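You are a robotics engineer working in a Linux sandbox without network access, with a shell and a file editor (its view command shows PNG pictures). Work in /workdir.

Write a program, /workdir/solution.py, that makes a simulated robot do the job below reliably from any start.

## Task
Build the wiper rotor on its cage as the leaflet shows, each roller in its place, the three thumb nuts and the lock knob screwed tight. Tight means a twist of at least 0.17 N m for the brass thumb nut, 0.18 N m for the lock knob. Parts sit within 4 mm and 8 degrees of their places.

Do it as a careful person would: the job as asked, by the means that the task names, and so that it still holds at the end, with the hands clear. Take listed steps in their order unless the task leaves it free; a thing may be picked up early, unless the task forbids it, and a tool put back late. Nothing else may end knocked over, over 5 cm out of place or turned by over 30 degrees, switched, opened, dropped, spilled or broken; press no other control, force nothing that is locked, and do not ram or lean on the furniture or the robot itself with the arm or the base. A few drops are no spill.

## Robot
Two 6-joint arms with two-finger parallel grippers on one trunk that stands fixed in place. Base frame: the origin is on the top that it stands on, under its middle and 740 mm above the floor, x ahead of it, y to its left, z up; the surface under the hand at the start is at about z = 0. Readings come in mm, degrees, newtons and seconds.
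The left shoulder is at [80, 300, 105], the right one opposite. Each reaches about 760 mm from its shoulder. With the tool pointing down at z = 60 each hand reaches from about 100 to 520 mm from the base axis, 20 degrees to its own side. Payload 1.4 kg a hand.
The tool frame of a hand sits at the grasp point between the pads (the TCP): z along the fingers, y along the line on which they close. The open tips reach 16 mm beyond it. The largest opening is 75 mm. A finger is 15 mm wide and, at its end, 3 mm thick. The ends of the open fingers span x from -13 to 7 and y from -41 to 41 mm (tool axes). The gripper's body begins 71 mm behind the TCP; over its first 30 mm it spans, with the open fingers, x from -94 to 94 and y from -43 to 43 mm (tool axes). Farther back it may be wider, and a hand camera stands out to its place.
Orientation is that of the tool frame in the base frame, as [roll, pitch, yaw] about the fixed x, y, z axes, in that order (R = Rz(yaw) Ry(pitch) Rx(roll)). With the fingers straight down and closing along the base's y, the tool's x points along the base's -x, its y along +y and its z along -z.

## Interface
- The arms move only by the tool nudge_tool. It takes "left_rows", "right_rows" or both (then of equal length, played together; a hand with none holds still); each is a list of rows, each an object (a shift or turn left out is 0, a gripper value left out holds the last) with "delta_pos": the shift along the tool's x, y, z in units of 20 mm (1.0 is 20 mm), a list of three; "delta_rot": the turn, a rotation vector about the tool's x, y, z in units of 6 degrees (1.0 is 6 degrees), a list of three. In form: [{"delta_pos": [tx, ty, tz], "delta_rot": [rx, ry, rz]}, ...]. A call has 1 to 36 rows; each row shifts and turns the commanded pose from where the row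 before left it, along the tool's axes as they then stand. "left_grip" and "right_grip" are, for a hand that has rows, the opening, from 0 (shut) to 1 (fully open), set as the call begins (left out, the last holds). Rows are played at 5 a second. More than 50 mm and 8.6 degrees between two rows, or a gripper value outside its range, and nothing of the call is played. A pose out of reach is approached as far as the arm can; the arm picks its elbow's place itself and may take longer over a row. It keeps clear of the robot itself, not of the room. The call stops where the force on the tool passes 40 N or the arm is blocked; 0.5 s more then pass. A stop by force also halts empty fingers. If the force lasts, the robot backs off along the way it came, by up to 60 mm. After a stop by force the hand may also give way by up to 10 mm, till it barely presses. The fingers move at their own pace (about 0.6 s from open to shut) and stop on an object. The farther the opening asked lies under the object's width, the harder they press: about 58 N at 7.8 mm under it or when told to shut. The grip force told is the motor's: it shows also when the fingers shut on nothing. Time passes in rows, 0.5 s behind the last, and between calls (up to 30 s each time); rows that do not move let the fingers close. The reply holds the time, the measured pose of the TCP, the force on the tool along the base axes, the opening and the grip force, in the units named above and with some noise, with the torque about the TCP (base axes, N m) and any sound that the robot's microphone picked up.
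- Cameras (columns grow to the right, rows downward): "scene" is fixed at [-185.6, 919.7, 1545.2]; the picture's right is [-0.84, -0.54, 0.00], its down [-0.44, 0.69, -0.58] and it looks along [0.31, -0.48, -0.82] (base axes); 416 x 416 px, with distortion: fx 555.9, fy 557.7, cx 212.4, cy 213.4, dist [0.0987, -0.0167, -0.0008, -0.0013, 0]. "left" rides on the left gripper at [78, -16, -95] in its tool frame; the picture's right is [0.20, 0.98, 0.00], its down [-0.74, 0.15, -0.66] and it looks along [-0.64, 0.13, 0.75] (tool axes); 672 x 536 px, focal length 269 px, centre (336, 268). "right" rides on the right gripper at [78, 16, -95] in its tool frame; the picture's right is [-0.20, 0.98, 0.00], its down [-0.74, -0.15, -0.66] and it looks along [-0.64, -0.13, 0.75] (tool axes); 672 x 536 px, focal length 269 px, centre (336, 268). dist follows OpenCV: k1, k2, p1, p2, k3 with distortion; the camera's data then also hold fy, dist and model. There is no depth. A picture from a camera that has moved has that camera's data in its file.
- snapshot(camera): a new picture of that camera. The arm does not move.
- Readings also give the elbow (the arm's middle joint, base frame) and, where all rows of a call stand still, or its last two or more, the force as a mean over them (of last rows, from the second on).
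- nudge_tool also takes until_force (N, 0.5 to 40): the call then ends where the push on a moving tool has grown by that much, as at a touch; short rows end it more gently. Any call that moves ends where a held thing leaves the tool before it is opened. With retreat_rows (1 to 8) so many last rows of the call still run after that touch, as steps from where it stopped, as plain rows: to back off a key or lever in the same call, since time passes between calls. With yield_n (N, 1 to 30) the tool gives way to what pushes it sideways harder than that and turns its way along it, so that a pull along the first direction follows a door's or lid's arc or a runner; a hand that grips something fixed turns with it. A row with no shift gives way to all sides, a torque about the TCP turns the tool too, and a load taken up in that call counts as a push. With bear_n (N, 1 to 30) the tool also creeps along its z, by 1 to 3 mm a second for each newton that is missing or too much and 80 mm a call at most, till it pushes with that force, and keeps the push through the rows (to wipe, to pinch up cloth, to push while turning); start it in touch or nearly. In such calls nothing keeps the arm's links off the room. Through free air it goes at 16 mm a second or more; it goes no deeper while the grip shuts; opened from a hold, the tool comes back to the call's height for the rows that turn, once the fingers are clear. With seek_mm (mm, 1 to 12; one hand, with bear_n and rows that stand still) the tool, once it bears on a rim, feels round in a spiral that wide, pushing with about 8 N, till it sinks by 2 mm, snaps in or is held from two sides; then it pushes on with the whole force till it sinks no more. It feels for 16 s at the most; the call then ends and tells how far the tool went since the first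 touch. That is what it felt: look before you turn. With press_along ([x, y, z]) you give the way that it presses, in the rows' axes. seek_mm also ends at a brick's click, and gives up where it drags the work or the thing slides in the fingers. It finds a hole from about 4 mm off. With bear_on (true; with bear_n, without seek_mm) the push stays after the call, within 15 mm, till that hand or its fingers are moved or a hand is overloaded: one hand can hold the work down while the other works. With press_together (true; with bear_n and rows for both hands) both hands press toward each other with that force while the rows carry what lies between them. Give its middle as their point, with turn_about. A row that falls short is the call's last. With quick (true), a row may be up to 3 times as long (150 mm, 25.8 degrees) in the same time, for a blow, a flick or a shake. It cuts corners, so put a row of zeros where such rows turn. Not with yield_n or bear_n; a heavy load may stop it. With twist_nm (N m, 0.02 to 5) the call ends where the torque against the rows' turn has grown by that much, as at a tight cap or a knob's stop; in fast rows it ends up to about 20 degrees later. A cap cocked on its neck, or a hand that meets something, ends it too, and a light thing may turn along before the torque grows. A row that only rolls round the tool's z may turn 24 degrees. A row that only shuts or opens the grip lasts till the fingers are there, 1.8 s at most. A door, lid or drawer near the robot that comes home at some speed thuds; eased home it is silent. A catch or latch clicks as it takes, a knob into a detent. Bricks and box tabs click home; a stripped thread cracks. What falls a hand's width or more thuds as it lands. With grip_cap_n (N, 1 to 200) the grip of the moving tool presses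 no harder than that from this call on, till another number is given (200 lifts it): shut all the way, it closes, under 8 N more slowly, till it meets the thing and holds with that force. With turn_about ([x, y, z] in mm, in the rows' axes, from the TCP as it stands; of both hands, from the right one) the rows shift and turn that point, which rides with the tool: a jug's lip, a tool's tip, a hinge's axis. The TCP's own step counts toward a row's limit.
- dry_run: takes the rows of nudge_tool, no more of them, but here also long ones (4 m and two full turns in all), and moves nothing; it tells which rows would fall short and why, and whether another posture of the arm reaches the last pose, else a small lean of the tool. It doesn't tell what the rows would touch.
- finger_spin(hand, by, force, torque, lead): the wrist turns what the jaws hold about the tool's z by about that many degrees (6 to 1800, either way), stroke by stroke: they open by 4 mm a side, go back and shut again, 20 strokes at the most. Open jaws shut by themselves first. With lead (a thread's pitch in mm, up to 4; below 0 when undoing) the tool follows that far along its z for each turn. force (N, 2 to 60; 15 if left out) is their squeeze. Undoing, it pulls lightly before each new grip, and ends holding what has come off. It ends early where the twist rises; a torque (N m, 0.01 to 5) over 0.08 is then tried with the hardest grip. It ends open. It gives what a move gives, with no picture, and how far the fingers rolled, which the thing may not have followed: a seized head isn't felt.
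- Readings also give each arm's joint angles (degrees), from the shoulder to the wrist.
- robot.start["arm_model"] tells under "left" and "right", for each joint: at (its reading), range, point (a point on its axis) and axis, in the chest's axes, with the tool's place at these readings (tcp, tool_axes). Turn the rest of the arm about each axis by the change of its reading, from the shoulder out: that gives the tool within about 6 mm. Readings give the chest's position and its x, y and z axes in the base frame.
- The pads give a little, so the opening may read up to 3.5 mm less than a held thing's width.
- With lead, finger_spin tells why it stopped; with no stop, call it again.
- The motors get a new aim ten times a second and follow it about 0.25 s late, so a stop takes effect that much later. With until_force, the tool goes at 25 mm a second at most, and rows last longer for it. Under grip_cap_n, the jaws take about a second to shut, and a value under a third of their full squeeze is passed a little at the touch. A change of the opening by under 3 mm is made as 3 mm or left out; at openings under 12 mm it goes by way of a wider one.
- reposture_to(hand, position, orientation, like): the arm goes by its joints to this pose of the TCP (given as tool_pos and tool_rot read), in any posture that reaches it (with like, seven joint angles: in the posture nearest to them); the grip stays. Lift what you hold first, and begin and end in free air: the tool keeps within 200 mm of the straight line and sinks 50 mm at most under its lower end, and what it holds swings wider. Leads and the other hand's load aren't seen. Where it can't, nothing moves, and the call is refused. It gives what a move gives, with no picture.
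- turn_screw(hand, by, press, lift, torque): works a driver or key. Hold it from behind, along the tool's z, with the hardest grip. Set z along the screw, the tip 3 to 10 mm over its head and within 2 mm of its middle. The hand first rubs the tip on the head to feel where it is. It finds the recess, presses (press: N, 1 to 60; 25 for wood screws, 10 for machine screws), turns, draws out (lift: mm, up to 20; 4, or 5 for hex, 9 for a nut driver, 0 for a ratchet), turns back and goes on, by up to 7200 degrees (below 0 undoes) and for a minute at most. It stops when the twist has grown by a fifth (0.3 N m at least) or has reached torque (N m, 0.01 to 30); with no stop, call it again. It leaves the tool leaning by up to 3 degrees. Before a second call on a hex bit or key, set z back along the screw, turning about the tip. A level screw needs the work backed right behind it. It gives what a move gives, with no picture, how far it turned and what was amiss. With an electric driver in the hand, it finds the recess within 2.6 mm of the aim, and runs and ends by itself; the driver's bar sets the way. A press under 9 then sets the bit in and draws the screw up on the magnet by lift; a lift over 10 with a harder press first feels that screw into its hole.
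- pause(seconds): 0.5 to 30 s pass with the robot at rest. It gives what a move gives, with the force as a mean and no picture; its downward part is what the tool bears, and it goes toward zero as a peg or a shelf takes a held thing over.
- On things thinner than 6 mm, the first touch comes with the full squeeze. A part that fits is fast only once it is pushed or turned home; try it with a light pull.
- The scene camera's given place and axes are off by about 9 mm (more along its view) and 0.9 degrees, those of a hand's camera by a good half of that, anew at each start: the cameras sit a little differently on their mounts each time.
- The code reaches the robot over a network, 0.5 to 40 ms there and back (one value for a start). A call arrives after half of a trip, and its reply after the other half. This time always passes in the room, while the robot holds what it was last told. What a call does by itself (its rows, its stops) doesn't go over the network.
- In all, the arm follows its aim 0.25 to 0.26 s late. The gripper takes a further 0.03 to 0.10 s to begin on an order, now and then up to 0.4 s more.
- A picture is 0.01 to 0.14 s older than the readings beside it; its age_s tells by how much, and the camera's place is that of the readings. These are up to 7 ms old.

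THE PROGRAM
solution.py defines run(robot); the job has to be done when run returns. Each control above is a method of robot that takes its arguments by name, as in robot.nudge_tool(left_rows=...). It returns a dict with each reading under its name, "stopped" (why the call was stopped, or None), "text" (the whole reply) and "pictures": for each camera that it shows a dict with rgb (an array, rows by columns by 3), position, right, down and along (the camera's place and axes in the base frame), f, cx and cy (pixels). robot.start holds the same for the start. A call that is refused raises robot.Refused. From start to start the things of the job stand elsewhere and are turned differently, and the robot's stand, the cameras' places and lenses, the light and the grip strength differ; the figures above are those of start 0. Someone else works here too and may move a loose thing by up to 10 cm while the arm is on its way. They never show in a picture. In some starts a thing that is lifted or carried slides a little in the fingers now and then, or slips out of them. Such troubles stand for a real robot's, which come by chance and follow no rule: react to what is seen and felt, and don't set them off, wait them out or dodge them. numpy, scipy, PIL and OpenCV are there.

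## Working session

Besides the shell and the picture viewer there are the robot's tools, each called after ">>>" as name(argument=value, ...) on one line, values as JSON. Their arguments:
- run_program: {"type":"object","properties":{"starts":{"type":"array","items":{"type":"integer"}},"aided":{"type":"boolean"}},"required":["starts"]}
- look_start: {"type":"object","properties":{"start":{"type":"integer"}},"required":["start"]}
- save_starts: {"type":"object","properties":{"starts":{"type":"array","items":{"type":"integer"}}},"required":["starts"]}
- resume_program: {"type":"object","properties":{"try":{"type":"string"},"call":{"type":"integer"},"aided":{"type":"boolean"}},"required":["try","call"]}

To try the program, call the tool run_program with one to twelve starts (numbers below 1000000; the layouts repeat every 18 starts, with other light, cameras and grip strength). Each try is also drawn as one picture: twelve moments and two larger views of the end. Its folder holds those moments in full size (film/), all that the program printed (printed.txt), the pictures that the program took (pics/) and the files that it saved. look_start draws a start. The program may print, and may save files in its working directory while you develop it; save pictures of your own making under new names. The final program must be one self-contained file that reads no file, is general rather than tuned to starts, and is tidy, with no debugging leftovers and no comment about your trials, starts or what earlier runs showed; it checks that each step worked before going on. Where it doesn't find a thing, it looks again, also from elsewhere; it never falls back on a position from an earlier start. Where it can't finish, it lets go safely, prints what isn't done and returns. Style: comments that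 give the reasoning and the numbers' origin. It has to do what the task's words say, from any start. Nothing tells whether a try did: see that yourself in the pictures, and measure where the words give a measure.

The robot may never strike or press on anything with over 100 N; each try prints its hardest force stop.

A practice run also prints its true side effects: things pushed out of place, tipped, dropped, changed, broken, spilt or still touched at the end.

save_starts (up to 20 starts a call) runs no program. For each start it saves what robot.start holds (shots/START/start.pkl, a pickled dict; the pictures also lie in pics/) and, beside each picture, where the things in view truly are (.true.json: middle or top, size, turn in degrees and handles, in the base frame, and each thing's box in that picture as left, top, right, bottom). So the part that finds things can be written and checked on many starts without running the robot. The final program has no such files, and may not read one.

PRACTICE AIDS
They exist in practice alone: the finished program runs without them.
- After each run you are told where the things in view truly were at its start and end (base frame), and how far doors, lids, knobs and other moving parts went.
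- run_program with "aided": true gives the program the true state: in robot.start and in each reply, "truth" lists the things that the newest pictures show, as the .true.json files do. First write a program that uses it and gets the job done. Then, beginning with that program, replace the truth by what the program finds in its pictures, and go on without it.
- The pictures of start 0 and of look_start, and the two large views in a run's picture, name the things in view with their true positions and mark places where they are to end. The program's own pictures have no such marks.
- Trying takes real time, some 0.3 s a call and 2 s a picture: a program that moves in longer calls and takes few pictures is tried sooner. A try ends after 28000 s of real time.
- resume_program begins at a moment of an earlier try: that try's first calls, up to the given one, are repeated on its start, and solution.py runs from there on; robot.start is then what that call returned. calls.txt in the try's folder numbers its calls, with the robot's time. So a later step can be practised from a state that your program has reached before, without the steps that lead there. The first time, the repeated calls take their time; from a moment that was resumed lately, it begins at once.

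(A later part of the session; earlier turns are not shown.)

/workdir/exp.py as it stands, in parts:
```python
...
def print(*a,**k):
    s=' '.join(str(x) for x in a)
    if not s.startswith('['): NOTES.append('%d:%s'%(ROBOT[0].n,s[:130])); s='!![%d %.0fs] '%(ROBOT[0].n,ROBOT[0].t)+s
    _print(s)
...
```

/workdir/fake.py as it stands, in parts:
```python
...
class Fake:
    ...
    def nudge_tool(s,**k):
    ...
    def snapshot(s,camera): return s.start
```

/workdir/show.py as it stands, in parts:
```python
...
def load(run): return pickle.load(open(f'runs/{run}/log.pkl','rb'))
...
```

>>> run_program(starts=[75,76,77,78,79,80,81,82,83,84])

```text
start 75: the program ran to its end; ended at 1858 s after 783 calls; force stops 0; side effects: none; picture: runs/032_start75/film.png
truly, at the start (base frame, mm): long roller middle [118.0, 10.0, 21.0], turned 92.0 degrees; short roller middle [359.0, 286.0, 11.0], turned -85.0 degrees; medium roller middle [419.0, 186.0, 16.0], turned 69.0 degrees; short roller middle [554.0, 83.0, 11.0], turned 92.0 degrees; long roller middle [135.0, 96.0, 21.0], turned -59.0 degrees; medium roller middle [226.0, 442.0, 16.0], turned 34.0 degrees; guide ring middle [426.0, -135.0, 14.0], turned -69.0 degrees; medium roller middle [446.0, 358.0, 16.0], turned -98.0 degrees; long roller middle [424.0, 226.0, 21.0], turned -177.0 degrees; short roller middle [212.0, 266.0, 11.0], turned 134.0 degrees; medium roller middle [251.0, 148.0, 16.0], turned -62.0 degrees; short roller middle [230.0, 212.0, 11.0], turned 73.0 degrees; long roller middle [343.0, 135.0, 21.0], turned -77.0 degrees; drive spider middle [582.0, -176.0, 37.0], turned 42.0 degrees; spreader disc middle [208.0, -123.0, 7.0], turned -81.0 degrees; brass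 thumb nut middle [261.0, -283.0, 7.0], turned 164.0 degrees
truly, at the end (base frame, mm): long roller middle [355.0, -5.0, 61.0], turned 139.0 degrees; short roller middle [355.0, -4.0, 29.0], turned -114.0 degrees; medium roller middle [355.0, 64.0, 138.0], turned 128.0 degrees; long roller middle [355.0, -5.0, 111.0], turned -45.0 degrees; guide ring middle [376.0, 30.0, 86.0], turned -90.0 degrees; medium roller middle [415.0, 30.0, 66.0], turned -143.0 degrees; long roller middle [415.0, 30.0, 133.0], turned 154.0 degrees; short roller middle [355.0, -5.0, 143.0], turned 75.0 degrees; medium roller middle [414.0, 30.0, 34.0], turned -57.0 degrees; drive spider middle [370.0, 39.0, 193.0], turned 30.0 degrees; spreader disc middle [375.0, 30.0, 191.0], turned -55.0 degrees; hex coupling middle [374.0, 30.0, 207.0], turned -100.0 degrees; brass thumb nut middle [355.0, -5.0, 169.0], turned -141.0 degrees; brass thumb nut middle [355.0, 65.0, 169.0], turned 107.0 degrees; brass thumb nut middle [415.0, 30.0, 169.0], turned 138.0 degrees; lock knob middle [374.0, 30.0, 225.0], turned 56.0 degrees

start 76: the program ran to its end; ended at 1957 s after 790 calls; force stops 0; side effects: none; picture: runs/032_start76/film.png
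truly, at the start (base frame, mm): long roller middle [337.0, 258.0, 21.0], turned 178.0 degrees; short roller middle [268.0, -157.0, 11.0], turned -156.0 degrees; medium roller middle [329.0, 74.0, 16.0], turned -30.0 degrees; short roller middle [210.0, 65.0, 11.0], turned -177.0 degrees; long roller middle [462.0, 118.0, 21.0], turned 115.0 degrees; medium roller middle [393.0, 263.0, 16.0], turned -151.0 degrees; guide ring middle [383.0, -235.0, 13.0], turned -70.0 degrees; medium roller middle [275.0, 96.0, 16.0], turned -67.0 degrees; long roller middle [358.0, 340.0, 21.0], turned -121.0 degrees; short roller middle [454.0, 276.0, 11.0], turned -42.0 degrees; medium roller middle [166.0, 101.0, 16.0], turned 5.0 degrees; short roller middle [519.0, -5.0, 11.0], turned -163.0 degrees; long roller middle [487.0, 72.0, 21.0], turned 35.0 degrees; drive spider middle [245.0, -376.0, 37.0], turned -110.0 degrees; spreader disc middle [250.0, -85.0, 7.0], turned 93.0 degrees; hex coupling middle [211.0, -146.0, 10.0], turned 90.0 degrees
truly, at the end (base frame, mm): long roller middle [355.0, -105.0, 111.0], turned 148.0 degrees; short roller middle [356.0, -105.0, 29.0], turned -146.0 degrees; short roller middle [355.0, -36.0, 71.0], turned 151.0 degrees; long roller middle [355.0, -35.0, 39.0], turned 101.0 degrees; medium roller middle [355.0, -36.0, 138.0], turned 165.0 degrees; guide ring middle [376.0, -71.0, 86.0], turned -90.0 degrees; medium roller middle [356.0, -36.0, 106.0], turned -98.0 degrees; long roller middle [415.0, -69.0, 133.0], turned -161.0 degrees; short roller middle [355.0, -105.0, 143.0], turned -102.0 degrees; medium roller middle [415.0, -70.0, 66.0], turned -39.0 degrees; short roller middle [415.0, -70.0, 101.0], turned -128.0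 degrees; long roller middle [355.0, -104.0, 61.0], turned 34.0 degrees; drive spider middle [385.0, -70.0, 192.0], turned -91.0 degrees; spreader disc middle [375.0, -69.0, 191.0], turned 88.0 degrees; hex coupling middle [375.0, -69.0, 207.0], turned 140.0 degrees; brass thumb nut middle [415.0, -70.0, 169.0], turned -131.0 degrees

start 77: the program ran to its end; ended at 1924 s after 799 calls; force stops 1, the hardest at 40 N; side effects: none; picture: runs/032_start77/film.png
truly, at the start (base frame, mm): long roller middle [368.0, 294.0, 21.0], turned -177.0 degrees; short roller middle [353.0, 480.0, 11.0], turned -80.0 degrees; medium roller middle [286.0, 299.0, 16.0], turned 124.0 degrees; short roller middle [266.0, 431.0, 11.0], turned -164.0 degrees; long roller middle [227.0, 77.0, 21.0], turned -66.0 degrees; medium roller middle [188.0, 318.0, 16.0], turned -163.0 degrees; guide ring middle [392.0, -40.0, 16.0], turned -70.0 degrees; medium roller middle [390.0, 342.0, 16.0], turned -77.0 degrees; long roller middle [107.0, 469.0, 21.0], turned -129.0 degrees; short roller middle [423.0, 561.0, 11.0], turned -108.0 degrees; medium roller middle [423.0, 425.0, 16.0], turned -5.0 degrees; short roller middle [244.0, 383.0, 11.0], turned 40.0 degrees; long roller middle [197.0, 175.0, 21.0], turned -18.0 degrees; drive spider middle [313.0, -202.0, 37.0], turned 166.0 degrees; brass thumb nut middle [324.0, 226.0, 7.0], turned -15.0 degrees; brass thumb nut middle [270.0, 146.0, 7.0], turned -151.0 degrees
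truly, at the end (base frame, mm): long roller middle [355.0, 95.0, 61.0], turned 153.0 degrees; short roller middle [355.0, 95.0, 29.0], turned -123.0 degrees; medium roller middle [415.0, 129.0, 34.0], turned 101.0 degrees; short roller middle [415.0, 130.0, 101.0], turned 136.0 degrees; long roller middle [354.0, 165.0, 39.0], turned -55.0 degrees; medium roller middle [355.0, 164.0, 138.0], turned -117.0 degrees; guide ring middle [374.0, 130.0, 86.0], turned -90.0 degrees; medium roller middle [355.0, 165.0, 106.0], turned -106.0 degrees; long roller middle [415.0, 130.0, 133.0], turned 171.0 degrees; short roller middle [355.0, 164.0, 71.0], turned -168.0 degrees; medium roller middle [415.0, 130.0, 66.0], turned -56.0 degrees; short roller middle [355.0, 95.0, 143.0], turned -35.0 degrees; long roller middle [355.0, 95.0, 111.0], turned -33.0 degrees; drive spider middle [370.0, 121.0, 192.0], turned 150.0 degrees; spreader disc middle [375.0, 129.0, 191.0], turned 115.0 degrees; hex coupling middle [375.0, 129.0, 207.0], turned -38.0 degrees
Trouble with the thumb nut on the red rod: the left arm was stopped: stopped in row 16 (left hand): the force on the tool passed its limit at 40 N (the readings are from after the stop); the commanded pose is now the measured one
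Trouble with the hex coupling on the shaft: it is no longer where it was

start 78: the program ran to its end; ended at 1999 s after 818 calls; force stops 0; side effects: none; picture: runs/032_start78/film.png
truly, at the start (base frame, mm): long roller middle [277.0, -15.0, 21.0], turned -141.0 degrees; short roller middle [231.0, -239.0, 11.0], turned -88.0 degrees; medium roller middle [290.0, 198.0, 16.0], turned 33.0 degrees; short roller middle [438.0, 99.0, 11.0], turned -149.0 degrees; long roller middle [169.0, 251.0, 21.0], turned -135.0 degrees; medium roller middle [487.0, 14.0, 16.0], turned 115.0 degrees; guide ring middle [338.0, -253.0, 11.0], turned -65.0 degrees; medium roller middle [405.0, 368.0, 16.0], turned 163.0 degrees; long roller middle [214.0, 158.0, 21.0], turned -129.0 degrees; short roller middle [466.0, 226.0, 11.0], turned -81.0 degrees; medium roller middle [287.0, 81.0, 16.0], turned -135.0 degrees; short roller middle [84.0, 18.0, 11.0], turned -147.0 degrees; long roller middle [284.0, -106.0, 21.0], turned -7.0 degrees; drive spider middle [496.0, -431.0, 37.0], turned 39.0 degrees; spreader disc middle [235.0, -457.0, 7.0], turned 20.0 degrees; hex coupling middle [502.0, -182.0, 10.0], turned -45.0 degrees
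truly, at the end (base frame, mm): short roller middle [355.0, -104.0, 143.0], turned -123.0 degrees; medium roller middle [355.0, -36.0, 138.0], turned 18.0 degrees; short roller middle [355.0, -105.0, 29.0], turned -165.0 degrees; long roller middle [415.0, -70.0, 133.0], turned 180.0 degrees; medium roller middle [415.0, -69.0, 34.0], turned 146.0 degrees; guide ring middle [375.0, -69.0, 86.0], turned 30.0 degrees; medium roller middle [355.0, -36.0, 106.0], turned 106.0 degrees; long roller middle [355.0, -105.0, 111.0], turned -174.0 degrees; short roller middle [355.0, -36.0, 71.0], turned -126.0 degrees; medium roller middle [416.0, -70.0, 66.0], turned -169.0 degrees; short roller middle [415.0, -70.0, 101.0], turned 139.0 degrees; long roller middle [355.0, -35.0, 39.0], turned -56.0 degrees; drive spider middle [370.0, -61.0, 193.0], turned 30.0 degrees; spreader disc middle [375.0, -69.0, 191.0], turned 75.0 degrees; hex coupling middle [375.0, -69.0, 207.0], turned -41.0 degrees; brass thumb nut middle [415.0, -70.0, 169.0], turned -47.0 degrees
Trouble with the spreader disc on the shaft: it sits badly in the hand

start 79: the program ran to its end; ended at 626 s after 253 calls; force stops 0; side effects: none; picture: runs/032_start79/film.png
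truly, at the start (base frame, mm): long roller middle [303.0, 151.0, 21.0], turned -180.0 degrees; short roller middle [244.0, -220.0, 11.0], turned 143.0 degrees; medium roller middle [197.0, 208.0, 16.0], turned 146.0 degrees; short roller middle [235.0, 110.0, 11.0], turned 42.0 degrees; long roller middle [160.0, -83.0, 21.0], turned 166.0 degrees; medium roller middle [164.0, -160.0, 16.0], turned -137.0 degrees; guide ring middle [355.0, -310.0, 16.0], turned -70.0 degrees; medium roller middle [354.0, 189.0, 16.0], turned 118.0 degrees; long roller middle [323.0, 4.0, 21.0], turned -1.0 degrees; short roller middle [153.0, 263.0, 11.0], turned -125.0 degrees; short roller middle [316.0, 61.0, 11.0], turned 149.0 degrees; long roller middle [391.0, 38.0, 21.0], turned -4.0 degrees; drive spider middle [182.0, -317.0, 37.0], turned 141.0 degrees; spreader disc middle [481.0, -406.0, 7.0], turned -123.0 degrees; hex coupling middle [203.0, -504.0, 10.0], turned 88.0 degrees; brass thumb nut middle [488.0, -102.0, 7.0], turned 154.0 degrees
truly, at the end (base frame, mm): long roller middle [303.0, 151.0, 21.0], turned -180.0 degrees; short roller middle [151.0, -250.0, 11.0], turned 157.0 degrees; medium roller middle [365.0, -120.0, 66.0], turned 101.0 degrees; short roller middle [305.0, -154.0, 29.0], turned 12.0 degrees; long roller middle [160.0, -83.0, 21.0], turned 166.0 degrees; medium roller middle [305.0, -85.0, 106.0], turned -135.0 degrees; guide ring middle [324.0, -120.0, 86.0], turned -90.0 degrees; medium roller middle [354.0, 189.0, 16.0], turned 118.0 degrees; long roller middle [305.0, -85.0, 39.0], turned 6.0 degrees; medium roller middle [364.0, -120.0, 34.0], turned 146.0 degrees; long roller middle [305.0, -155.0, 61.0], turned -19.0 degrees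; drive spider middle [182.0, -317.0, 37.0], turned 141.0 degrees; spreader disc middle [481.0, -406.0, 7.0], turned -123.0 degrees; hex coupling middle [203.0, -504.0, 10.0], turned 88.0 degrees; brass thumb nut middle [214.0, -460.0, 7.0], turned 21.0 degrees; brass thumb nut middle [223.0, -67.0, 7.0], turned 22.0 degrees
Trouble with the short roller in layer 1 of the yellow rod: it is no longer where it was
Trouble with the short roller in layer 3 of the green rod: the fingers missed it
Trouble with the short roller in layer 3 of the green rod: the right arm would come too near the robot's body
Trouble with the short roller in layer 3 of the green rod: seen from close by, it is out of reach in this way
Trouble with the short roller in layer 3 of the green rod: the right arm would come too near the robot's body
Trouble with the short roller in layer 3 of the green rod: the right arm would come too near the robot's body
While lowering the short roller in layer 3 of the green rod: the right arm was stopped: right hand out of reach, approached as far as the arm can: row 1 (row 1: the arm can't take that pose from this posture; short by 0.0 mm and 3.0 degrees)
Gave up: 'NoneType' object has no attribute 'T'.  Not done: the short roller in layer 3 of the green rod; the long roller in layer 3 of the yellow rod; the medium roller in layer 4 of the red rod; the long roller in layer 4 of the green rod; the short roller in layer 4 of the yellow rod; the drive spider on the rods; the thumb nut on the green rod; the thumb nut on the red rod; the thumb nut on the yellow rod; the spreader disc on the shaft; the hex coupling on the shaft; the lock knob on the shaft

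start 80: the program ran to its end; ended at 2203 s after 857 calls; force stops 0; side effects: none; picture: runs/032_start80/film.png
truly, at the start (base frame, mm): short roller middle [234.0, 15.0, 11.0], turned -121.0 degrees; medium roller middle [9.0, 200.0, 16.0], turned -111.0 degrees; long roller middle [367.0, 138.0, 21.0], turned 88.0 degrees; medium roller middle [174.0, 274.0, 16.0], turned 8.0 degrees; guide ring middle [355.0, -160.0, 16.0], turned -70.0 degrees; medium roller middle [184.0, -94.0, 16.0], turned -101.0 degrees; long roller middle [164.0, 65.0, 21.0], turned 149.0 degrees; short roller middle [290.0, 182.0, 11.0], turned -175.0 degrees; medium roller middle [555.0, -19.0, 16.0], turned 20.0 degrees; short roller middle [140.0, 146.0, 11.0], turned 139.0 degrees; long roller middle [386.0, 192.0, 21.0], turned -72.0 degrees; drive spider middle [94.0, -93.0, 37.0], turned -97.0 degrees; spreader disc middle [372.0, -297.0, 7.0], turned 177.0 degrees; hex coupling middle [215.0, 193.0, 10.0], turned 80.0 degrees; brass thumb nut middle [490.0, -357.0, 7.0], turned -155.0 degrees; brass thumb nut middle [296.0, -264.0, 7.0], turned -34.0 degrees
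truly, at the end (base frame, mm): long roller middle [365.0, 30.0, 133.0], turned 146.0 degrees; short roller middle [365.0, 30.0, 101.0], turned -42.0 degrees; medium roller middle [305.0, 65.0, 138.0], turned -52.0 degrees; guide ring middle [324.0, 30.0, 86.0], turned 30.0 degrees; short roller middle [305.0, -4.0, 143.0], turned 110.0 degrees; long roller middle [305.0, -5.0, 111.0], turned -117.0 degrees; drive spider middle [335.0, 30.0, 192.0], turned -90.0 degrees; spreader disc middle [325.0, 31.0, 191.0], turned -144.0 degrees; hex coupling middle [325.0, 31.0, 207.0], turned 78.0 degrees; brass thumb nut middle [365.0, 30.0, 169.0], turned -43.0 degrees; brass thumb nut middle [305.0, 65.0, 169.0], turned -117.0 degrees; brass thumb nut middle [305.0, -5.0, 169.0], turned 0.0 degrees; lock knob middle [325.0, 31.0, 225.0], turned 16.0 degrees
Trouble with the medium roller in layer 2 of the green rod: it is no longer where it was
Trouble with the medium roller in layer 4 of the red rod: the left arm would come too near the robot's body
Trouble with the medium roller in layer 4 of the red rod: the left arm would come too near the robot's body
Trouble with the medium roller in layer 4 of the red rod: the left arm would come too near the robot's body
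Trouble with the medium roller in layer 4 of the red rod: the left arm would come too near the robot's body
Trouble with the medium roller in layer 4 of the red rod: the left arm would come too near the robot's body
Trouble with the medium roller in layer 4 of the red rod: the right arm would come too near the robot's body
Trouble with the lock knob on the shaft: the left arm was stopped: stopped in row 4 (left hand): the held thing left the tool; the commanded pose is now the measured one

start 81: the program ran to its end; ended at 2026 s after 832 calls; force stops 0; side effects: none; picture: runs/032_start81/film.png
truly, at the start (base frame, mm): long roller middle [247.0, 284.0, 21.0], turned -178.0 degrees; short roller middle [236.0, -32.0, 11.0], turned 29.0 degrees; medium roller middle [74.0, 114.0, 16.0], turned -54.0 degrees; short roller middle [229.0, 351.0, 11.0], turned -129.0 degrees; long roller middle [165.0, 69.0, 21.0], turned -80.0 degrees; medium roller middle [324.0, -171.0, 16.0], turned 171.0 degrees; guide ring middle [536.0, -204.0, 4.0], turned -71.0 degrees; medium roller middle [94.0, 3.0, 16.0], turned 122.0 degrees; long roller middle [461.0, 222.0, 21.0], turned 87.0 degrees; short roller middle [276.0, 172.0, 11.0], turned 9.0 degrees; medium roller middle [359.0, 215.0, 16.0], turned -119.0 degrees; short roller middle [460.0, 125.0, 11.0], turned -113.0 degrees; drive spider middle [392.0, -489.0, 37.0], turned -178.0 degrees; spreader disc middle [289.0, -316.0, 7.0], turned 11.0 degrees; hex coupling middle [275.0, -194.0, 10.0], turned 79.0 degrees; brass thumb nut middle [248.0, -244.0, 7.0], turned 115.0 degrees
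truly, at the end (base frame, mm): long roller middle [414.0, -70.0, 133.0], turned 112.0 degrees; short roller middle [355.0, -105.0, 143.0], turned -169.0 degrees; medium roller middle [355.0, -35.0, 106.0], turned -120.0 degrees; short roller middle [415.0, -70.0, 101.0], turned 142.0 degrees; long roller middle [355.0, -105.0, 61.0], turned -125.0 degrees; guide ring middle [375.0, -69.0, 86.0], turned -90.0 degrees; medium roller middle [415.0, -70.0, 66.0], turned 58.0 degrees; long roller middle [355.0, -105.0, 111.0], turned 44.0 degrees; short roller middle [356.0, -104.0, 29.0], turned -35.0 degrees; medium roller middle [355.0, -36.0, 138.0], turned -149.0 degrees; short roller middle [355.0, -36.0, 71.0], turned -127.0 degrees; long roller middle [355.0, -35.0, 39.0], turned 58.0 degrees; drive spider middle [384.0, -70.0, 193.0], turned -90.0 degrees; spreader disc middle [375.0, -69.0, 191.0], turned 37.0 degrees; hex coupling middle [375.0, -70.0, 207.0], turned 141.0 degrees; brass thumb nut middle [355.0, -105.0, 169.0], turned 140.0 degrees
Trouble with the short roller in layer 1 of the yellow rod: the right arm was stopped: stopped in row 10 (right hand): the held thing left the tool; the commanded pose is now the measured one

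start 82: the program ran to its end; ended at 2053 s after 815 calls; force stops 0; side effects: none; picture: runs/032_start82/film.png
truly, at the start (base frame, mm): long roller middle [428.0, 90.0, 21.0], turned -12.0 degrees; short roller middle [226.0, 255.0, 11.0], turned -125.0 degrees; medium roller middle [448.0, 144.0, 16.0], turned 63.0 degrees; short roller middle [391.0, 178.0, 11.0], turned -167.0 degrees; long roller middle [350.0, 125.0, 21.0], turned 59.0 degrees; medium roller middle [469.0, -61.0, 16.0], turned 49.0 degrees; guide ring middle [479.0, -312.0, 10.0], turned -58.0 degrees; medium roller middle [376.0, 285.0, 16.0], turned 165.0 degrees; long roller middle [267.0, 131.0, 21.0], turned 5.0 degrees; short roller middle [110.0, 106.0, 11.0], turned 124.0 degrees; medium roller middle [68.0, -38.0, 16.0], turned 27.0 degrees; short roller middle [335.0, 53.0, 11.0], turned 38.0 degrees; long roller middle [157.0, 147.0, 21.0], turned -130.0 degrees; drive spider middle [513.0, -488.0, 37.0], turned 53.0 degrees; spreader disc middle [377.0, -456.0, 7.0], turned -80.0 degrees; hex coupling middle [240.0, -117.0, 10.0], turned 154.0 degrees
truly, at the end (base frame, mm): long roller middle [355.0, -86.0, 39.0], turned -31.0 degrees; short roller middle [415.0, -120.0, 101.0], turned -172.0 degrees; medium roller middle [415.0, -120.0, 66.0], turned 47.0 degrees; short roller middle [355.0, -85.0, 71.0], turned 163.0 degrees; long roller middle [355.0, -155.0, 111.0], turned 30.0 degrees; medium roller middle [414.0, -120.0, 34.0], turned 79.0 degrees; guide ring middle [375.0, -120.0, 86.0], turned -90.0 degrees; medium roller middle [355.0, -86.0, 106.0], turned 105.0 degrees; long roller middle [415.0, -120.0, 133.0], turned -26.0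 degrees; short roller middle [355.0, -154.0, 143.0], turned -82.0 degrees; medium roller middle [355.0, -86.0, 138.0], turned -86.0 degrees; short roller middle [355.0, -155.0, 29.0], turned 26.0 degrees; long roller middle [355.0, -154.0, 61.0], turned -173.0 degrees; drive spider middle [370.0, -128.0, 192.0], turned 150.0 degrees; spreader disc middle [375.0, -119.0, 191.0], turned -25.0 degrees; hex coupling middle [375.0, -119.0, 207.0], turned 80.0 degrees
Trouble with the short roller in layer 2 of the red rod: the right arm was stopped: stopped in row 9 (right hand): the held thing left the tool; the commanded pose is now the measured one
Trouble with the medium roller in layer 2 of the green rod: the right arm would come too near the robot's body
Trouble with the guide ring on the rods: the fingers missed it
Trouble with the guide ring on the rods: the fingers missed it
Trouble with the medium roller in layer 4 of the red rod: the right arm would come too near the robot's body
Trouble with the medium roller in layer 4 of the red rod: the right arm would come too near the robot's body
Trouble with the medium roller in layer 4 of the red rod: the right arm would come too near the robot's body
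Trouble with the medium roller in layer 4 of the red rod: the right arm would come too near the robot's body
Trouble with the medium roller in layer 4 of the red rod: the right arm would come too near the robot's body
Trouble with the medium roller in layer 4 of the red rod: the right arm would come too near the robot's body
Trouble with the medium roller in layer 4 of the red rod: the right arm would come too near the robot's body
Trouble with the medium roller in layer 4 of the red rod: it is no longer where it was

start 83: the program ran to its end; ended at 1990 s after 783 calls; force stops 0; side effects: none; picture: runs/032_start83/film.png
truly, at the start (base frame, mm): long roller middle [352.0, -43.0, 21.0], turned 132.0 degrees; short roller middle [277.0, -282.0, 11.0], turned -10.0 degrees; medium roller middle [374.0, 48.0, 16.0], turned -150.0 degrees; short roller middle [98.0, -42.0, 11.0], turned 99.0 degrees; long roller middle [396.0, 268.0, 21.0], turned -140.0 degrees; medium roller middle [374.0, 134.0, 16.0], turned -127.0 degrees; guide ring middle [418.0, -344.0, 16.0], turned -71.0 degrees; medium roller middle [226.0, 246.0, 16.0], turned -128.0 degrees; long roller middle [191.0, -149.0, 21.0], turned -100.0 degrees; short roller middle [254.0, -119.0, 11.0], turned 81.0 degrees; medium roller middle [63.0, -108.0, 16.0], turned -86.0 degrees; short roller middle [330.0, 174.0, 11.0], turned 39.0 degrees; long roller middle [300.0, 91.0, 21.0], turned 70.0 degrees; drive spider middle [267.0, -597.0, 37.0], turned -32.0 degrees; spreader disc middle [412.0, -532.0, 7.0], turned 45.0 degrees; hex coupling middle [278.0, -398.0, 10.0], turned -154.0 degrees
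truly, at the end (base frame, mm): long roller middle [355.0, -136.0, 39.0], turned 122.0 degrees; short roller middle [354.0, -136.0, 71.0], turned 11.0 degrees; short roller middle [415.0, -170.0, 101.0], turned 42.0 degrees; long roller middle [416.0, -170.0, 133.0], turned -171.0 degrees; medium roller middle [415.0, -171.0, 66.0], turned -142.0 degrees; guide ring middle [375.0, -169.0, 86.0], turned -90.0 degrees; medium roller middle [355.0, -136.0, 138.0], turned -175.0 degrees; long roller middle [355.0, -204.0, 111.0], turned -115.0 degrees; short roller middle [355.0, -205.0, 29.0], turned 67.0 degrees; medium roller middle [355.0, -135.0, 106.0], turned -131.0 degrees; short roller middle [356.0, -205.0, 143.0], turned -8.0 degrees; long roller middle [355.0, -205.0, 61.0], turned 26.0 degrees; drive spider middle [371.0, -161.0, 192.0], turned 30.0 degrees; spreader disc middle [376.0, -169.0, 191.0], turned 101.0 degrees; hex coupling middle [375.0, -169.0, 207.0], turned -159.0 degrees; brass thumb nut middle [355.0, -135.0, 169.0], turned 86.0 degrees
Trouble with the lock knob on the shaft: the right arm would come too near the robot's body

start 84: the program ran to its end; ended at 2075 s after 819 calls; force stops 0; side effects: none; picture: runs/032_start84/film.png
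truly, at the start (base frame, mm): long roller middle [298.0, 27.0, 21.0], turned -81.0 degrees; short roller middle [231.0, 289.0, 11.0], turned 9.0 degrees; medium roller middle [228.0, -124.0, 16.0], turned 66.0 degrees; short roller middle [209.0, 39.0, 11.0], turned -22.0 degrees; long roller middle [366.0, 59.0, 21.0], turned 159.0 degrees; medium roller middle [369.0, 171.0, 16.0], turned -7.0 degrees; guide ring middle [418.0, -328.0, 11.0], turned -73.0 degrees; medium roller middle [185.0, -119.0, 16.0], turned 64.0 degrees; long roller middle [302.0, 209.0, 21.0], turned 6.0 degrees; short roller middle [171.0, -47.0, 11.0], turned -137.0 degrees; medium roller middle [249.0, 141.0, 16.0], turned -64.0 degrees; short roller middle [325.0, 155.0, 11.0], turned 85.0 degrees; long roller middle [338.0, -23.0, 21.0], turned 89.0 degrees; drive spider middle [225.0, -209.0, 37.0], turned -3.0 degrees; spreader disc middle [-6.0, -211.0, 7.0], turned 120.0 degrees; hex coupling middle [418.0, -184.0, 10.0], turned -173.0 degrees
truly, at the end (base frame, mm): long roller middle [306.0, -155.0, 61.0], turned -111.0 degrees; short roller middle [305.0, -154.0, 143.0], turned -37.0 degrees; short roller middle [365.0, -120.0, 101.0], turned -49.0 degrees; long roller middle [305.0, -155.0, 111.0], turned 144.0 degrees; medium roller middle [305.0, -85.0, 138.0], turned -23.0 degrees; guide ring middle [325.0, -119.0, 86.0], turned -90.0 degrees; medium roller middle [365.0, -120.0, 66.0], turned 17.0 degrees; long roller middle [365.0, -120.0, 133.0], turned -25.0 degrees; short roller middle [305.0, -155.0, 29.0], turned -146.0 degrees; medium roller middle [305.0, -85.0, 106.0], turned -109.0 degrees; short roller middle [305.0, -86.0, 71.0], turned 84.0 degrees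; long roller middle [305.0, -85.0, 39.0], turned 121.0 degrees; drive spider middle [320.0, -111.0, 192.0], turned 30.0 degrees; spreader disc middle [326.0, -119.0, 191.0], turned 67.0 degrees; hex coupling middle [325.0, -119.0, 207.0], turned -165.0 degrees; brass thumb nut middle [305.0, -155.0, 169.0], turned 38.0 degrees
Trouble with the short roller in layer 1 of the yellow rod: it is no longer where it was
```

```bash
cd /workdir; ls runs/032_start79 runs/032_start79/pics | head -30; tail -32 runs/032_start79/calls.txt | cut -c1-260
```

```text
runs/032_start79:
calls.txt
film
film.png
pics
printed.txt
solution.py

runs/032_start79/pics:
000_left.json
000_left.png
000_right.json
000_right.png
000_scene.json
000_scene.png
009_left.json
009_left.png
011_left.json
011_left.png
014_left.json
014_left.png
016_left.json
016_left.png
019_left.json
019_left.png
021_left.json
021_left.png
024_left.json
024_left.png
027_left.json
222 544.8 s snapshot
223 553.7 s dry_run
224 559.0 s dry_run
225 562.1 s nudge_tool
226 562.1 s snapshot
227 564.3 s nudge_tool
228 564.3 s dry_run
229 564.3 s dry_run
230 564.4 s dry_run
231 564.4 s dry_run
232 568.9 s dry_run
233 582.0 s dry_run
234 586.0 s dry_run
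235 589.5 s nudge_tool
236 589.5 s snapshot
237 591.7 s nudge_tool
238 591.7 s dry_run
239 593.5 s nudge_tool
240 595.0 s nudge_tool
241 596.3 s nudge_tool
242 597.8 s dry_run
243 605.5 s nudge_tool
244 605.5 s snapshot
245 607.5 s nudge_tool
246 609.5 s nudge_tool
247 611.4 s nudge_tool
248 613.2 s nudge_tool
249 614.8 s nudge_tool
250 615.9 s nudge_tool
251 617.2 s nudge_tool
252 620.4 s nudge_tool
253 626.4 s nudge_tool
```

```bash
cd /workdir && grep -n -i -E 'force|stopped' runs/032_start77/calls.txt | grep -v -i twist | head -10 | cut -c1-300; head -3 runs/032_start77/calls.txt | cut -c1-300
```

```text
1 2.8 s nudge_tool
2 5.5 s nudge_tool
3 9.5 s nudge_tool
```

View /workdir/runs/032_start79/film.png

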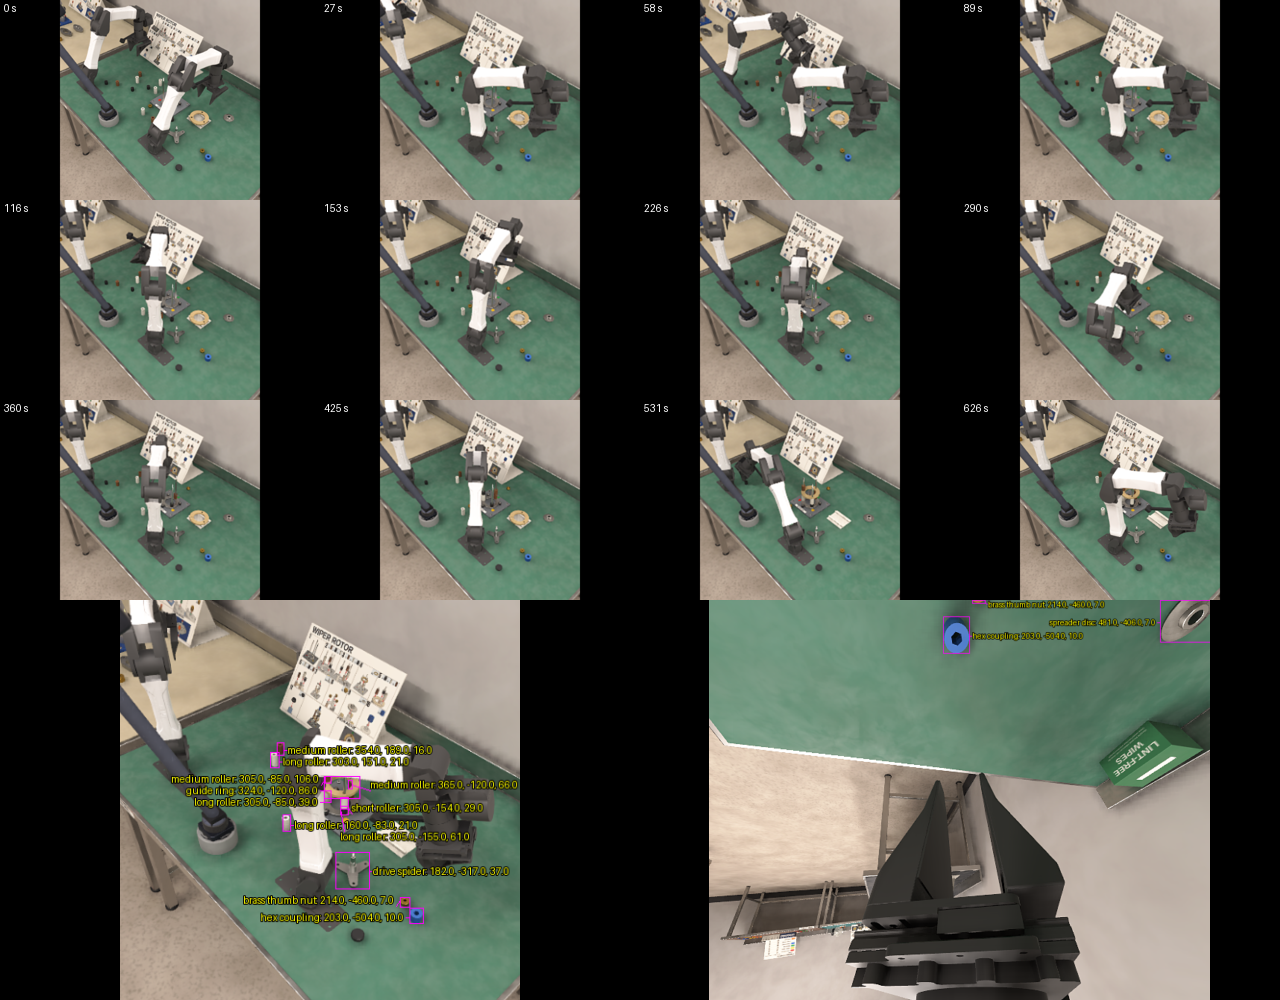

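```bash
cd /workdir && ls runs/032_start77/pics | grep png | tr '\n' ' '; echo; awk '{print $1,$2,$4}' runs/032_start77/calls.txt | sed -n 470,600p | awk '{printf "%s:%s%s ", $1,$2,($3=="nudge_tool"?"":substr($3,1,1))}'; cat runs/032_start77/pics/009_left.json | head -c 600
```

```text
000_left.png 000_right.png 000_scene.png 009_left.png 011_left.png 014_left.png 016_left.png 019_left.png 021_left.png 024_left.png 027_left.png 029_left.png 032_left.png 034_left.png 037_left.png 039_left.png 042_left.png 044_left.png 050_right.png 052_right.png 055_right.png 057_right.png 060_right.png 062_right.png 065_right.png 068_right.png 070_right.png 073_right.png 075_right.png 078_right.png 080_right.png 082_right.png 085_right.png 089_left.png 096_left.png 105_left.png 109_left.png 118_left.png 128_left.png 130_left.png 137_left.png 145_left.png 148_left.png 154_left.png 163_left.png 166_left.png 172_left.png 181_left.png 184_left.png 190_left.png 199_left.png 202_left.png 209_left.png 220_left.png 222_left.png 229_left.png 237_left.png 240_left.png 246_left.png 255_left.png 260_left.png 268_left.png 277_left.png 281_left.png 289_left.png 298_left.png 302_left.png 312_left.png 321_left.png 324_left.png 332_left.png 340_left.png 342_left.png 348_left.png 358_left.png 360_left.png 368_left.png 372_left.png 376_left.png 522_left.png 525_left.png 532_left.png 535_left.png 539_left.png 615_left.png 618_right.png 624_right.png 628_right.png 632_right.png 717_right.png 721_left.png 727_left.png 736_left.png 740_left.png 743_left.png 747_right.png 752_left.png 759_left.png 767_left.png 769_left.png 775_left.png 778_left.png 782_left.png 858_left.png 
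470:1054.3 471:1063.5 472:1066.8 473:1066.9s 474:1074.7 475:1080.7 476:1080.7s 477:1083.6 478:1085.1 479:1086.6 480:1088.0 481:1095.3 482:1095.3s 483:1097.4 484:1099.0 485:1099.0s 486:1100.8 487:1101.7 488:1104.6 489:1104.6s 490:1112.0 491:1113.3 492:1116.0 493:1121.0 494:1125.3 495:1129.9 496:1134.2 497:1138.7 498:1143.1 499:1147.6 500:1151.9 501:1158.6 502:1163.0 503:1167.9 504:1172.4 505:1176.9 506:1181.2 507:1186.0 508:1190.3 509:1194.8 510:1199.2 511:1204.5 512:1208.9 513:1214.4 514:1218.7 515:1224.0 516:1228.4 517:1232.9 518:1237.2 519:1241.8 520:1246.1 521:1250.6 522:1254.3 523:1257.7 524:1260.0 525:1261.1 526:1262.2 527:1263.3 528:1264.5 529:1266.1 530:1267.2 531:1268.3 532:1269.4 533:1270.6 534:1272.2 535:1273.5 536:1274.6 537:1275.7 538:1276.8 539:1278.3 540:1279.7 541:1280.8 542:1281.9 543:1283.0 544:1284.5 545:1285.6 546:1286.7 547:1287.9 548:1289.0 549:1290.5 550:1291.7 551:1292.8 552:1293.9 553:1295.0 554:1296.6 555:1297.7 556:1298.8 557:1300.0 558:1301.1 559:1302.4 560:1303.8 561:1306.7 562:1306.7s 563:1312.5 564:1319.8 565:1319.9s 566:1322.6 567:1324.3 568:1325.8 569:1327.1 570:1334.8 571:1334.8s 572:1337.0 573:1338.7 574:1338.7s 575:1340.3 576:1341.2 577:1344.2 578:1344.2s 579:1353.1 580:1354.4 581:1357.1 582:1361.4 583:1365.8 584:1372.5 585:1376.8 586:1381.2 587:1385.5 588:1389.9 589:1394.4 590:1399.1 591:1403.5 592:1407.8 593:1412.1 594:1416.8 595:1421.5 596:1426.4 597:1430.9 598:1435.6 599:1440.1 600:1444.4 {"position": [22.3, 596.0, 430.0], "right": [0.6885, -0.7142, -0.1261], "down": [-0.7208, -0.693, -0.0106], "along": [-0.0798, 0.0982, -0.992], "f": 269.4, "cx": 336.0, "cy": 268.0, "age_s": 0.038}
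```

```bash
cd /workdir && cat > solution.py <<'E'
def run(robot):
    s=robot.start
    print(s.get('text'))
    for h in ('left','right'):
        print(h,robot.dry_run(**{h+'_rows':[{'delta_pos':[0,0,0]}]})['text'])
    for c in ('scene','left','right'): robot.snapshot(camera=c)
E
```

```text
(no output)
```

>>> resume_program(try="032_start79", call=250)

```text
start 79: the program ran to its end; ended at 616 s after 5 calls; force stops 0; side effects: wr roller is still touched; picture: runs/033_start79/film.png
truly, at the start (base frame, mm): long roller middle [303.0, 151.0, 21.0], turned -180.0 degrees; short roller middle [244.0, -220.0, 11.0], turned 143.0 degrees; medium roller middle [197.0, 208.0, 16.0], turned 146.0 degrees; short roller middle [235.0, 110.0, 11.0], turned 42.0 degrees; long roller middle [160.0, -83.0, 21.0], turned 166.0 degrees; medium roller middle [164.0, -160.0, 16.0], turned -137.0 degrees; guide ring middle [355.0, -310.0, 16.0], turned -70.0 degrees; medium roller middle [354.0, 189.0, 16.0], turned 118.0 degrees; long roller middle [323.0, 4.0, 21.0], turned -1.0 degrees; short roller middle [153.0, 263.0, 11.0], turned -125.0 degrees; short roller middle [316.0, 61.0, 11.0], turned 149.0 degrees; long roller middle [391.0, 38.0, 21.0], turned -4.0 degrees; drive spider middle [182.0, -317.0, 37.0], turned 141.0 degrees; spreader disc middle [481.0, -406.0, 7.0], turned -123.0 degrees; hex coupling middle [203.0, -504.0, 10.0], turned 88.0 degrees; brass thumb nut middle [488.0, -102.0, 7.0], turned 154.0 degrees
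truly, at the end (base frame, mm): long roller middle [303.0, 151.0, 21.0], turned -180.0 degrees; medium roller middle [365.0, -120.0, 66.0], turned 101.0 degrees; short roller middle [305.0, -154.0, 29.0], turned 11.0 degrees; long roller middle [160.0, -83.0, 21.0], turned 166.0 degrees; medium roller middle [305.0, -85.0, 106.0], turned -135.0 degrees; guide ring middle [324.0, -119.0, 86.0], turned -90.0 degrees; medium roller middle [354.0, 189.0, 16.0], turned 118.0 degrees; long roller middle [305.0, -85.0, 39.0], turned 6.0 degrees; short roller middle [365.0, -120.0, 152.0], turned 159.0 degrees; medium roller middle [364.0, -120.0, 34.0], turned 146.0 degrees; short roller middle [305.0, -86.0, 71.0], turned 120.0 degrees; long roller middle [305.0, -155.0, 61.0], turned -19.0 degrees; drive spider middle [182.0, -317.0, 37.0], turned 141.0 degrees; spreader disc middle [481.0, -406.0, 7.0], turned -123.0 degrees; hex coupling middle [203.0, -504.0, 10.0], turned 88.0 degrees; brass thumb nut middle [488.0, -102.0, 7.0], turned 154.0 degrees
t: 615.9
left_tool_pos: [188.7, 524.4, 250.5]
left_tool_rot: [179.8, 20.3, -119.6]
left_contact_force: [0.2, -0.1, 0.4]
left_ft_torque: [-0.01, 0.0, 0.01]
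left_finger_gap: 74.7
left_grip_force: 0.1
left_joint angles: [-60.0, -5.2, 0.0, 79.7, 85.1, 90.3, 0.3]
left_elbow: [57.8, 296.8, 368.1]
right_tool_pos: [363.9, -116.6, 162.9]
right_tool_rot: [179.8, 50.7, -150.4]
right_contact_force: [-2.2, -0.5, 3.8]
right_ft_torque: [-0.03, 0.08, 0.0]
right_finger_gap: 18.9
right_grip_force: 51.2
right_joint angles: [31.6, -16.6, 0.0, 122.3, 23.6, 91.3, 1.2]
right_elbow: [13.0, -328.9, 357.9]
right joints allow a turn about the tool's z of: [120.0, -120.0]
chest position: [0.1, 0.0, 105.0]
chest axes: [[1.0, 0.0, 0.0], [0.0, 1.0, 0.0], [0.0, 0.0, 1.0]]
left every row is in reach
right every row is in reach
```

>>> resume_program(try="032_start77", call=474)

```text
start 77: the program ran to its end; ended at 1075 s after 5 calls; force stops 1, the hardest at 40 N; side effects: none; picture: runs/034_start77/film.png
truly, at the start (base frame, mm): long roller middle [368.0, 294.0, 21.0], turned -177.0 degrees; short roller middle [353.0, 480.0, 11.0], turned -80.0 degrees; medium roller middle [286.0, 299.0, 16.0], turned 124.0 degrees; short roller middle [266.0, 431.0, 11.0], turned -164.0 degrees; long roller middle [227.0, 77.0, 21.0], turned -66.0 degrees; medium roller middle [188.0, 318.0, 16.0], turned -163.0 degrees; guide ring middle [392.0, -40.0, 16.0], turned -70.0 degrees; medium roller middle [390.0, 342.0, 16.0], turned -77.0 degrees; long roller middle [107.0, 469.0, 21.0], turned -129.0 degrees; short roller middle [423.0, 561.0, 11.0], turned -108.0 degrees; medium roller middle [423.0, 425.0, 16.0], turned -5.0 degrees; short roller middle [244.0, 383.0, 11.0], turned 40.0 degrees; long roller middle [197.0, 175.0, 21.0], turned -18.0 degrees; drive spider middle [313.0, -202.0, 37.0], turned 166.0 degrees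; brass thumb nut middle [324.0, 226.0, 7.0], turned -15.0 degrees; brass thumb nut middle [270.0, 146.0, 7.0], turned -151.0 degrees
truly, at the end (base frame, mm): long roller middle [355.0, 95.0, 61.0], turned 153.0 degrees; short roller middle [355.0, 95.0, 29.0], turned -123.0 degrees; medium roller middle [415.0, 129.0, 34.0], turned 101.0 degrees; short roller middle [415.0, 130.0, 101.0], turned 136.0 degrees; long roller middle [354.0, 165.0, 39.0], turned -55.0 degrees; medium roller middle [355.0, 164.0, 138.0], turned -117.0 degrees; guide ring middle [374.0, 130.0, 86.0], turned -90.0 degrees; medium roller middle [355.0, 165.0, 106.0], turned -106.0 degrees; long roller middle [415.0, 130.0, 133.0], turned 171.0 degrees; short roller middle [355.0, 164.0, 71.0], turned -168.0 degrees; medium roller middle [415.0, 130.0, 66.0], turned -56.0 degrees; short roller middle [355.0, 95.0, 143.0], turned -35.0 degrees; long roller middle [355.0, 95.0, 111.0], turned -33.0 degrees; drive spider middle [370.0, 121.0, 193.0], turned 150.0 degrees; spreader disc middle [129.0, -63.0, 7.0], turned 73.0 degrees; hex coupling middle [111.0, 158.0, 10.0], turned -68.0 degrees
t: 1074.7
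left_tool_pos: [332.2, 224.1, 73.3]
left_tool_rot: [-177.1, 28.0, 92.0]
left_contact_force: [-0.5, 0.1, 0.3]
left_ft_torque: [-0.01, 0.0, -0.02]
left_finger_gap: 35.2
left_grip_force: 0.0
left_joint angles: [7.5, 2.9, 0.0, 113.3, 62.0, 61.9, -80.8]
left_elbow: [93.0, 295.9, 369.0]
right_tool_pos: [190.7, -524.9, 249.0]
right_tool_rot: [-179.8, 20.4, 120.1]
right_contact_force: [0.3, -1.3, 0.9]
right_ft_torque: [-0.02, -0.02, -0.02]
right_finger_gap: 75.0
right_grip_force: 0.1
right_joint angles: [-59.7, -5.1, 0.0, 80.1, 84.6, 90.3, 0.2]
right_elbow: [58.2, -296.9, 368.2]
left joints allow a turn about the tool's z of: [30.0, -210.0]
chest position: [0.2, -0.1, 105.1]
chest axes: [[1.0, 0.0, 0.0], [0.0, 1.0, 0.0], [0.0, 0.0, 1.0]]
stops so far: 1, the hardest at 40 N
stopped in row 16 (left hand): the force on the tool passed its limit at 40 N (the readings are from after the stop); the commanded pose is now the measured one
left every row is in reach
right every row is in reach
```

```bash
cd /workdir && cp old/final_032.py solution.py; ls -d runs/03[3-9]*
```

```text
runs/033_start79
runs/034_start77
```

```bash
cd /workdir && ls runs/034_start77/pics runs/034_start77/film runs/033_start79/pics | tr '\n' ' ' | tail -c 900; python3 - <<'E'
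import json
for n in (522,525):
    print(json.load(open(f'/workdir/runs/032_start77/pics/{n}_left.json')))
E
```

```text
runs/033_start79/pics: 294_scene.json 294_scene.png 295_left.json 295_left.png 296_right.json 296_right.png  runs/034_start77/film: 00_0s.png 01_26s.png 02_79s.png 03_113s.png 04_196s.png 05_248s.png 06_358s.png 07_447s.png 08_633s.png 09_791s.png 10_1027s.png 11_1075s.png  runs/034_start77/pics: 527_scene.json 527_scene.png 528_left.json 528_left.png 529_right.json 529_right.png {'position': [202.8, 198.9, 334.8], 'right': [0.1384, 0.9888, -0.0557], 'down': [0.3064, 0.0107, 0.9519], 'along': [0.9418, -0.1488, -0.3015], 'f': 269.4, 'cx': 336.0, 'cy': 268.0, 'age_s': 0.034}
{'position': [319.2, 342.9, 96.9], 'right': [0.9833, 0.1194, -0.137], 'down': [0.1696, -0.3324, 0.9278], 'along': [0.0653, -0.9356, -0.347], 'f': 269.4, 'cx': 336.0, 'cy': 268.0, 'age_s': 0.034}
```

View /workdir/runs/034_start77/film.png

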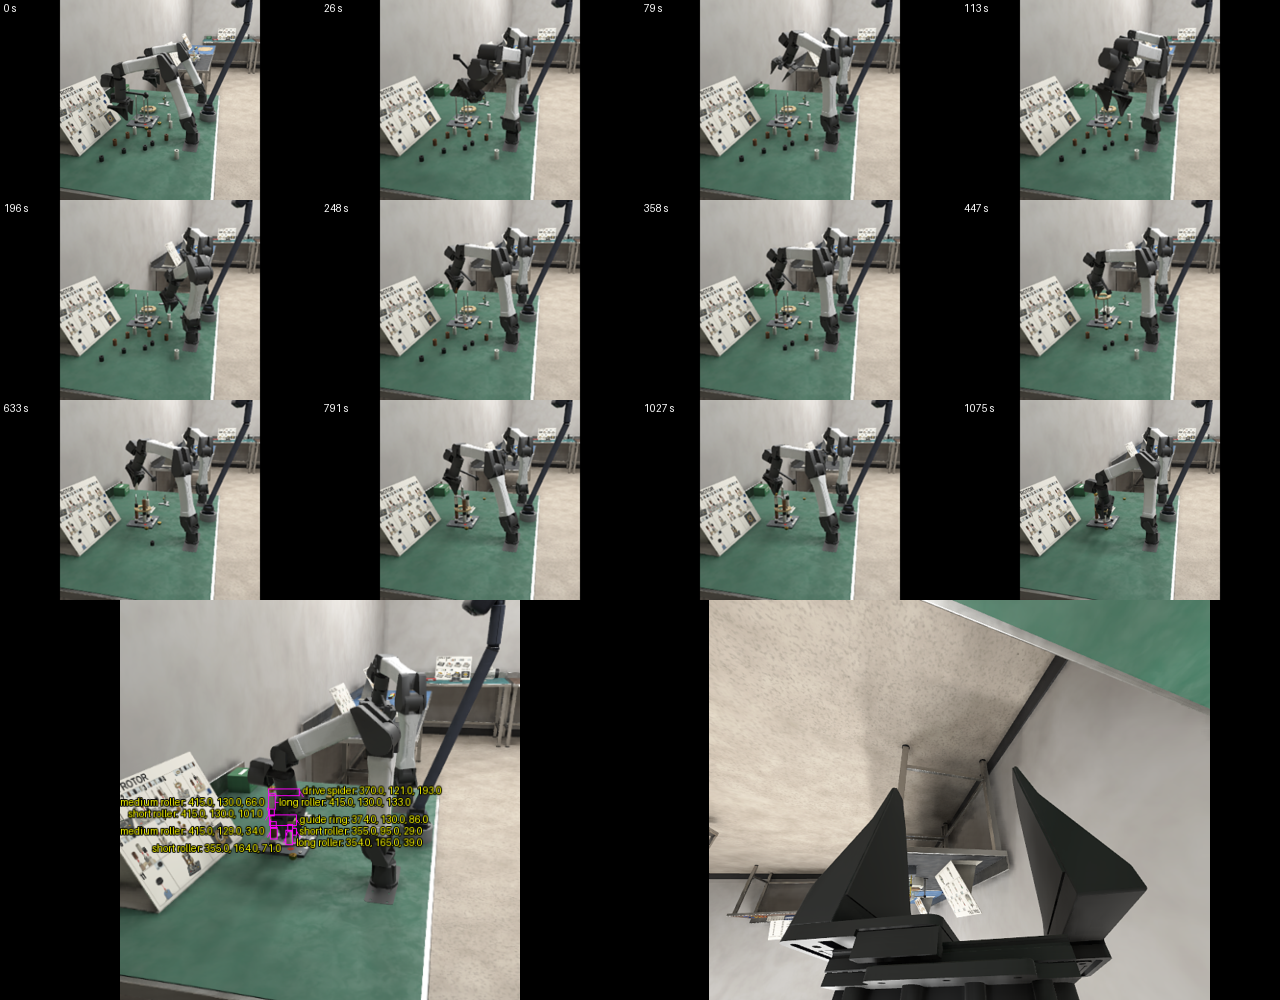

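```bash
cd /workdir && cat > solution.py <<'E'
def run(robot):
    for axis in range(3):
        for s in (1,-1):
            r=[0,0,0]; r[axis]=s*0.5
            print(axis,s,robot.dry_run(right_rows=[{'delta_rot':r}]*3)['text'][:230])
    o=robot.nudge_tool(right_rows=[{'delta_pos':[0,0,0]}]*4,right_grip=27/75)
    print([l for l in o['text'].split('\n') if not l.startswith(('left','chest'))])
    for k in range(3):
        o=robot.nudge_tool(right_rows=[{'delta_pos':[0.5,0,-0.4]}]*0+[{'delta_pos':[-0.5,0,-0.42]}]*2)
        print([l for l in o['text'].split('\n') if l.startswith(('right_tool','right_joint','right hand','stop'))])
E
```

```text
(no output)
```

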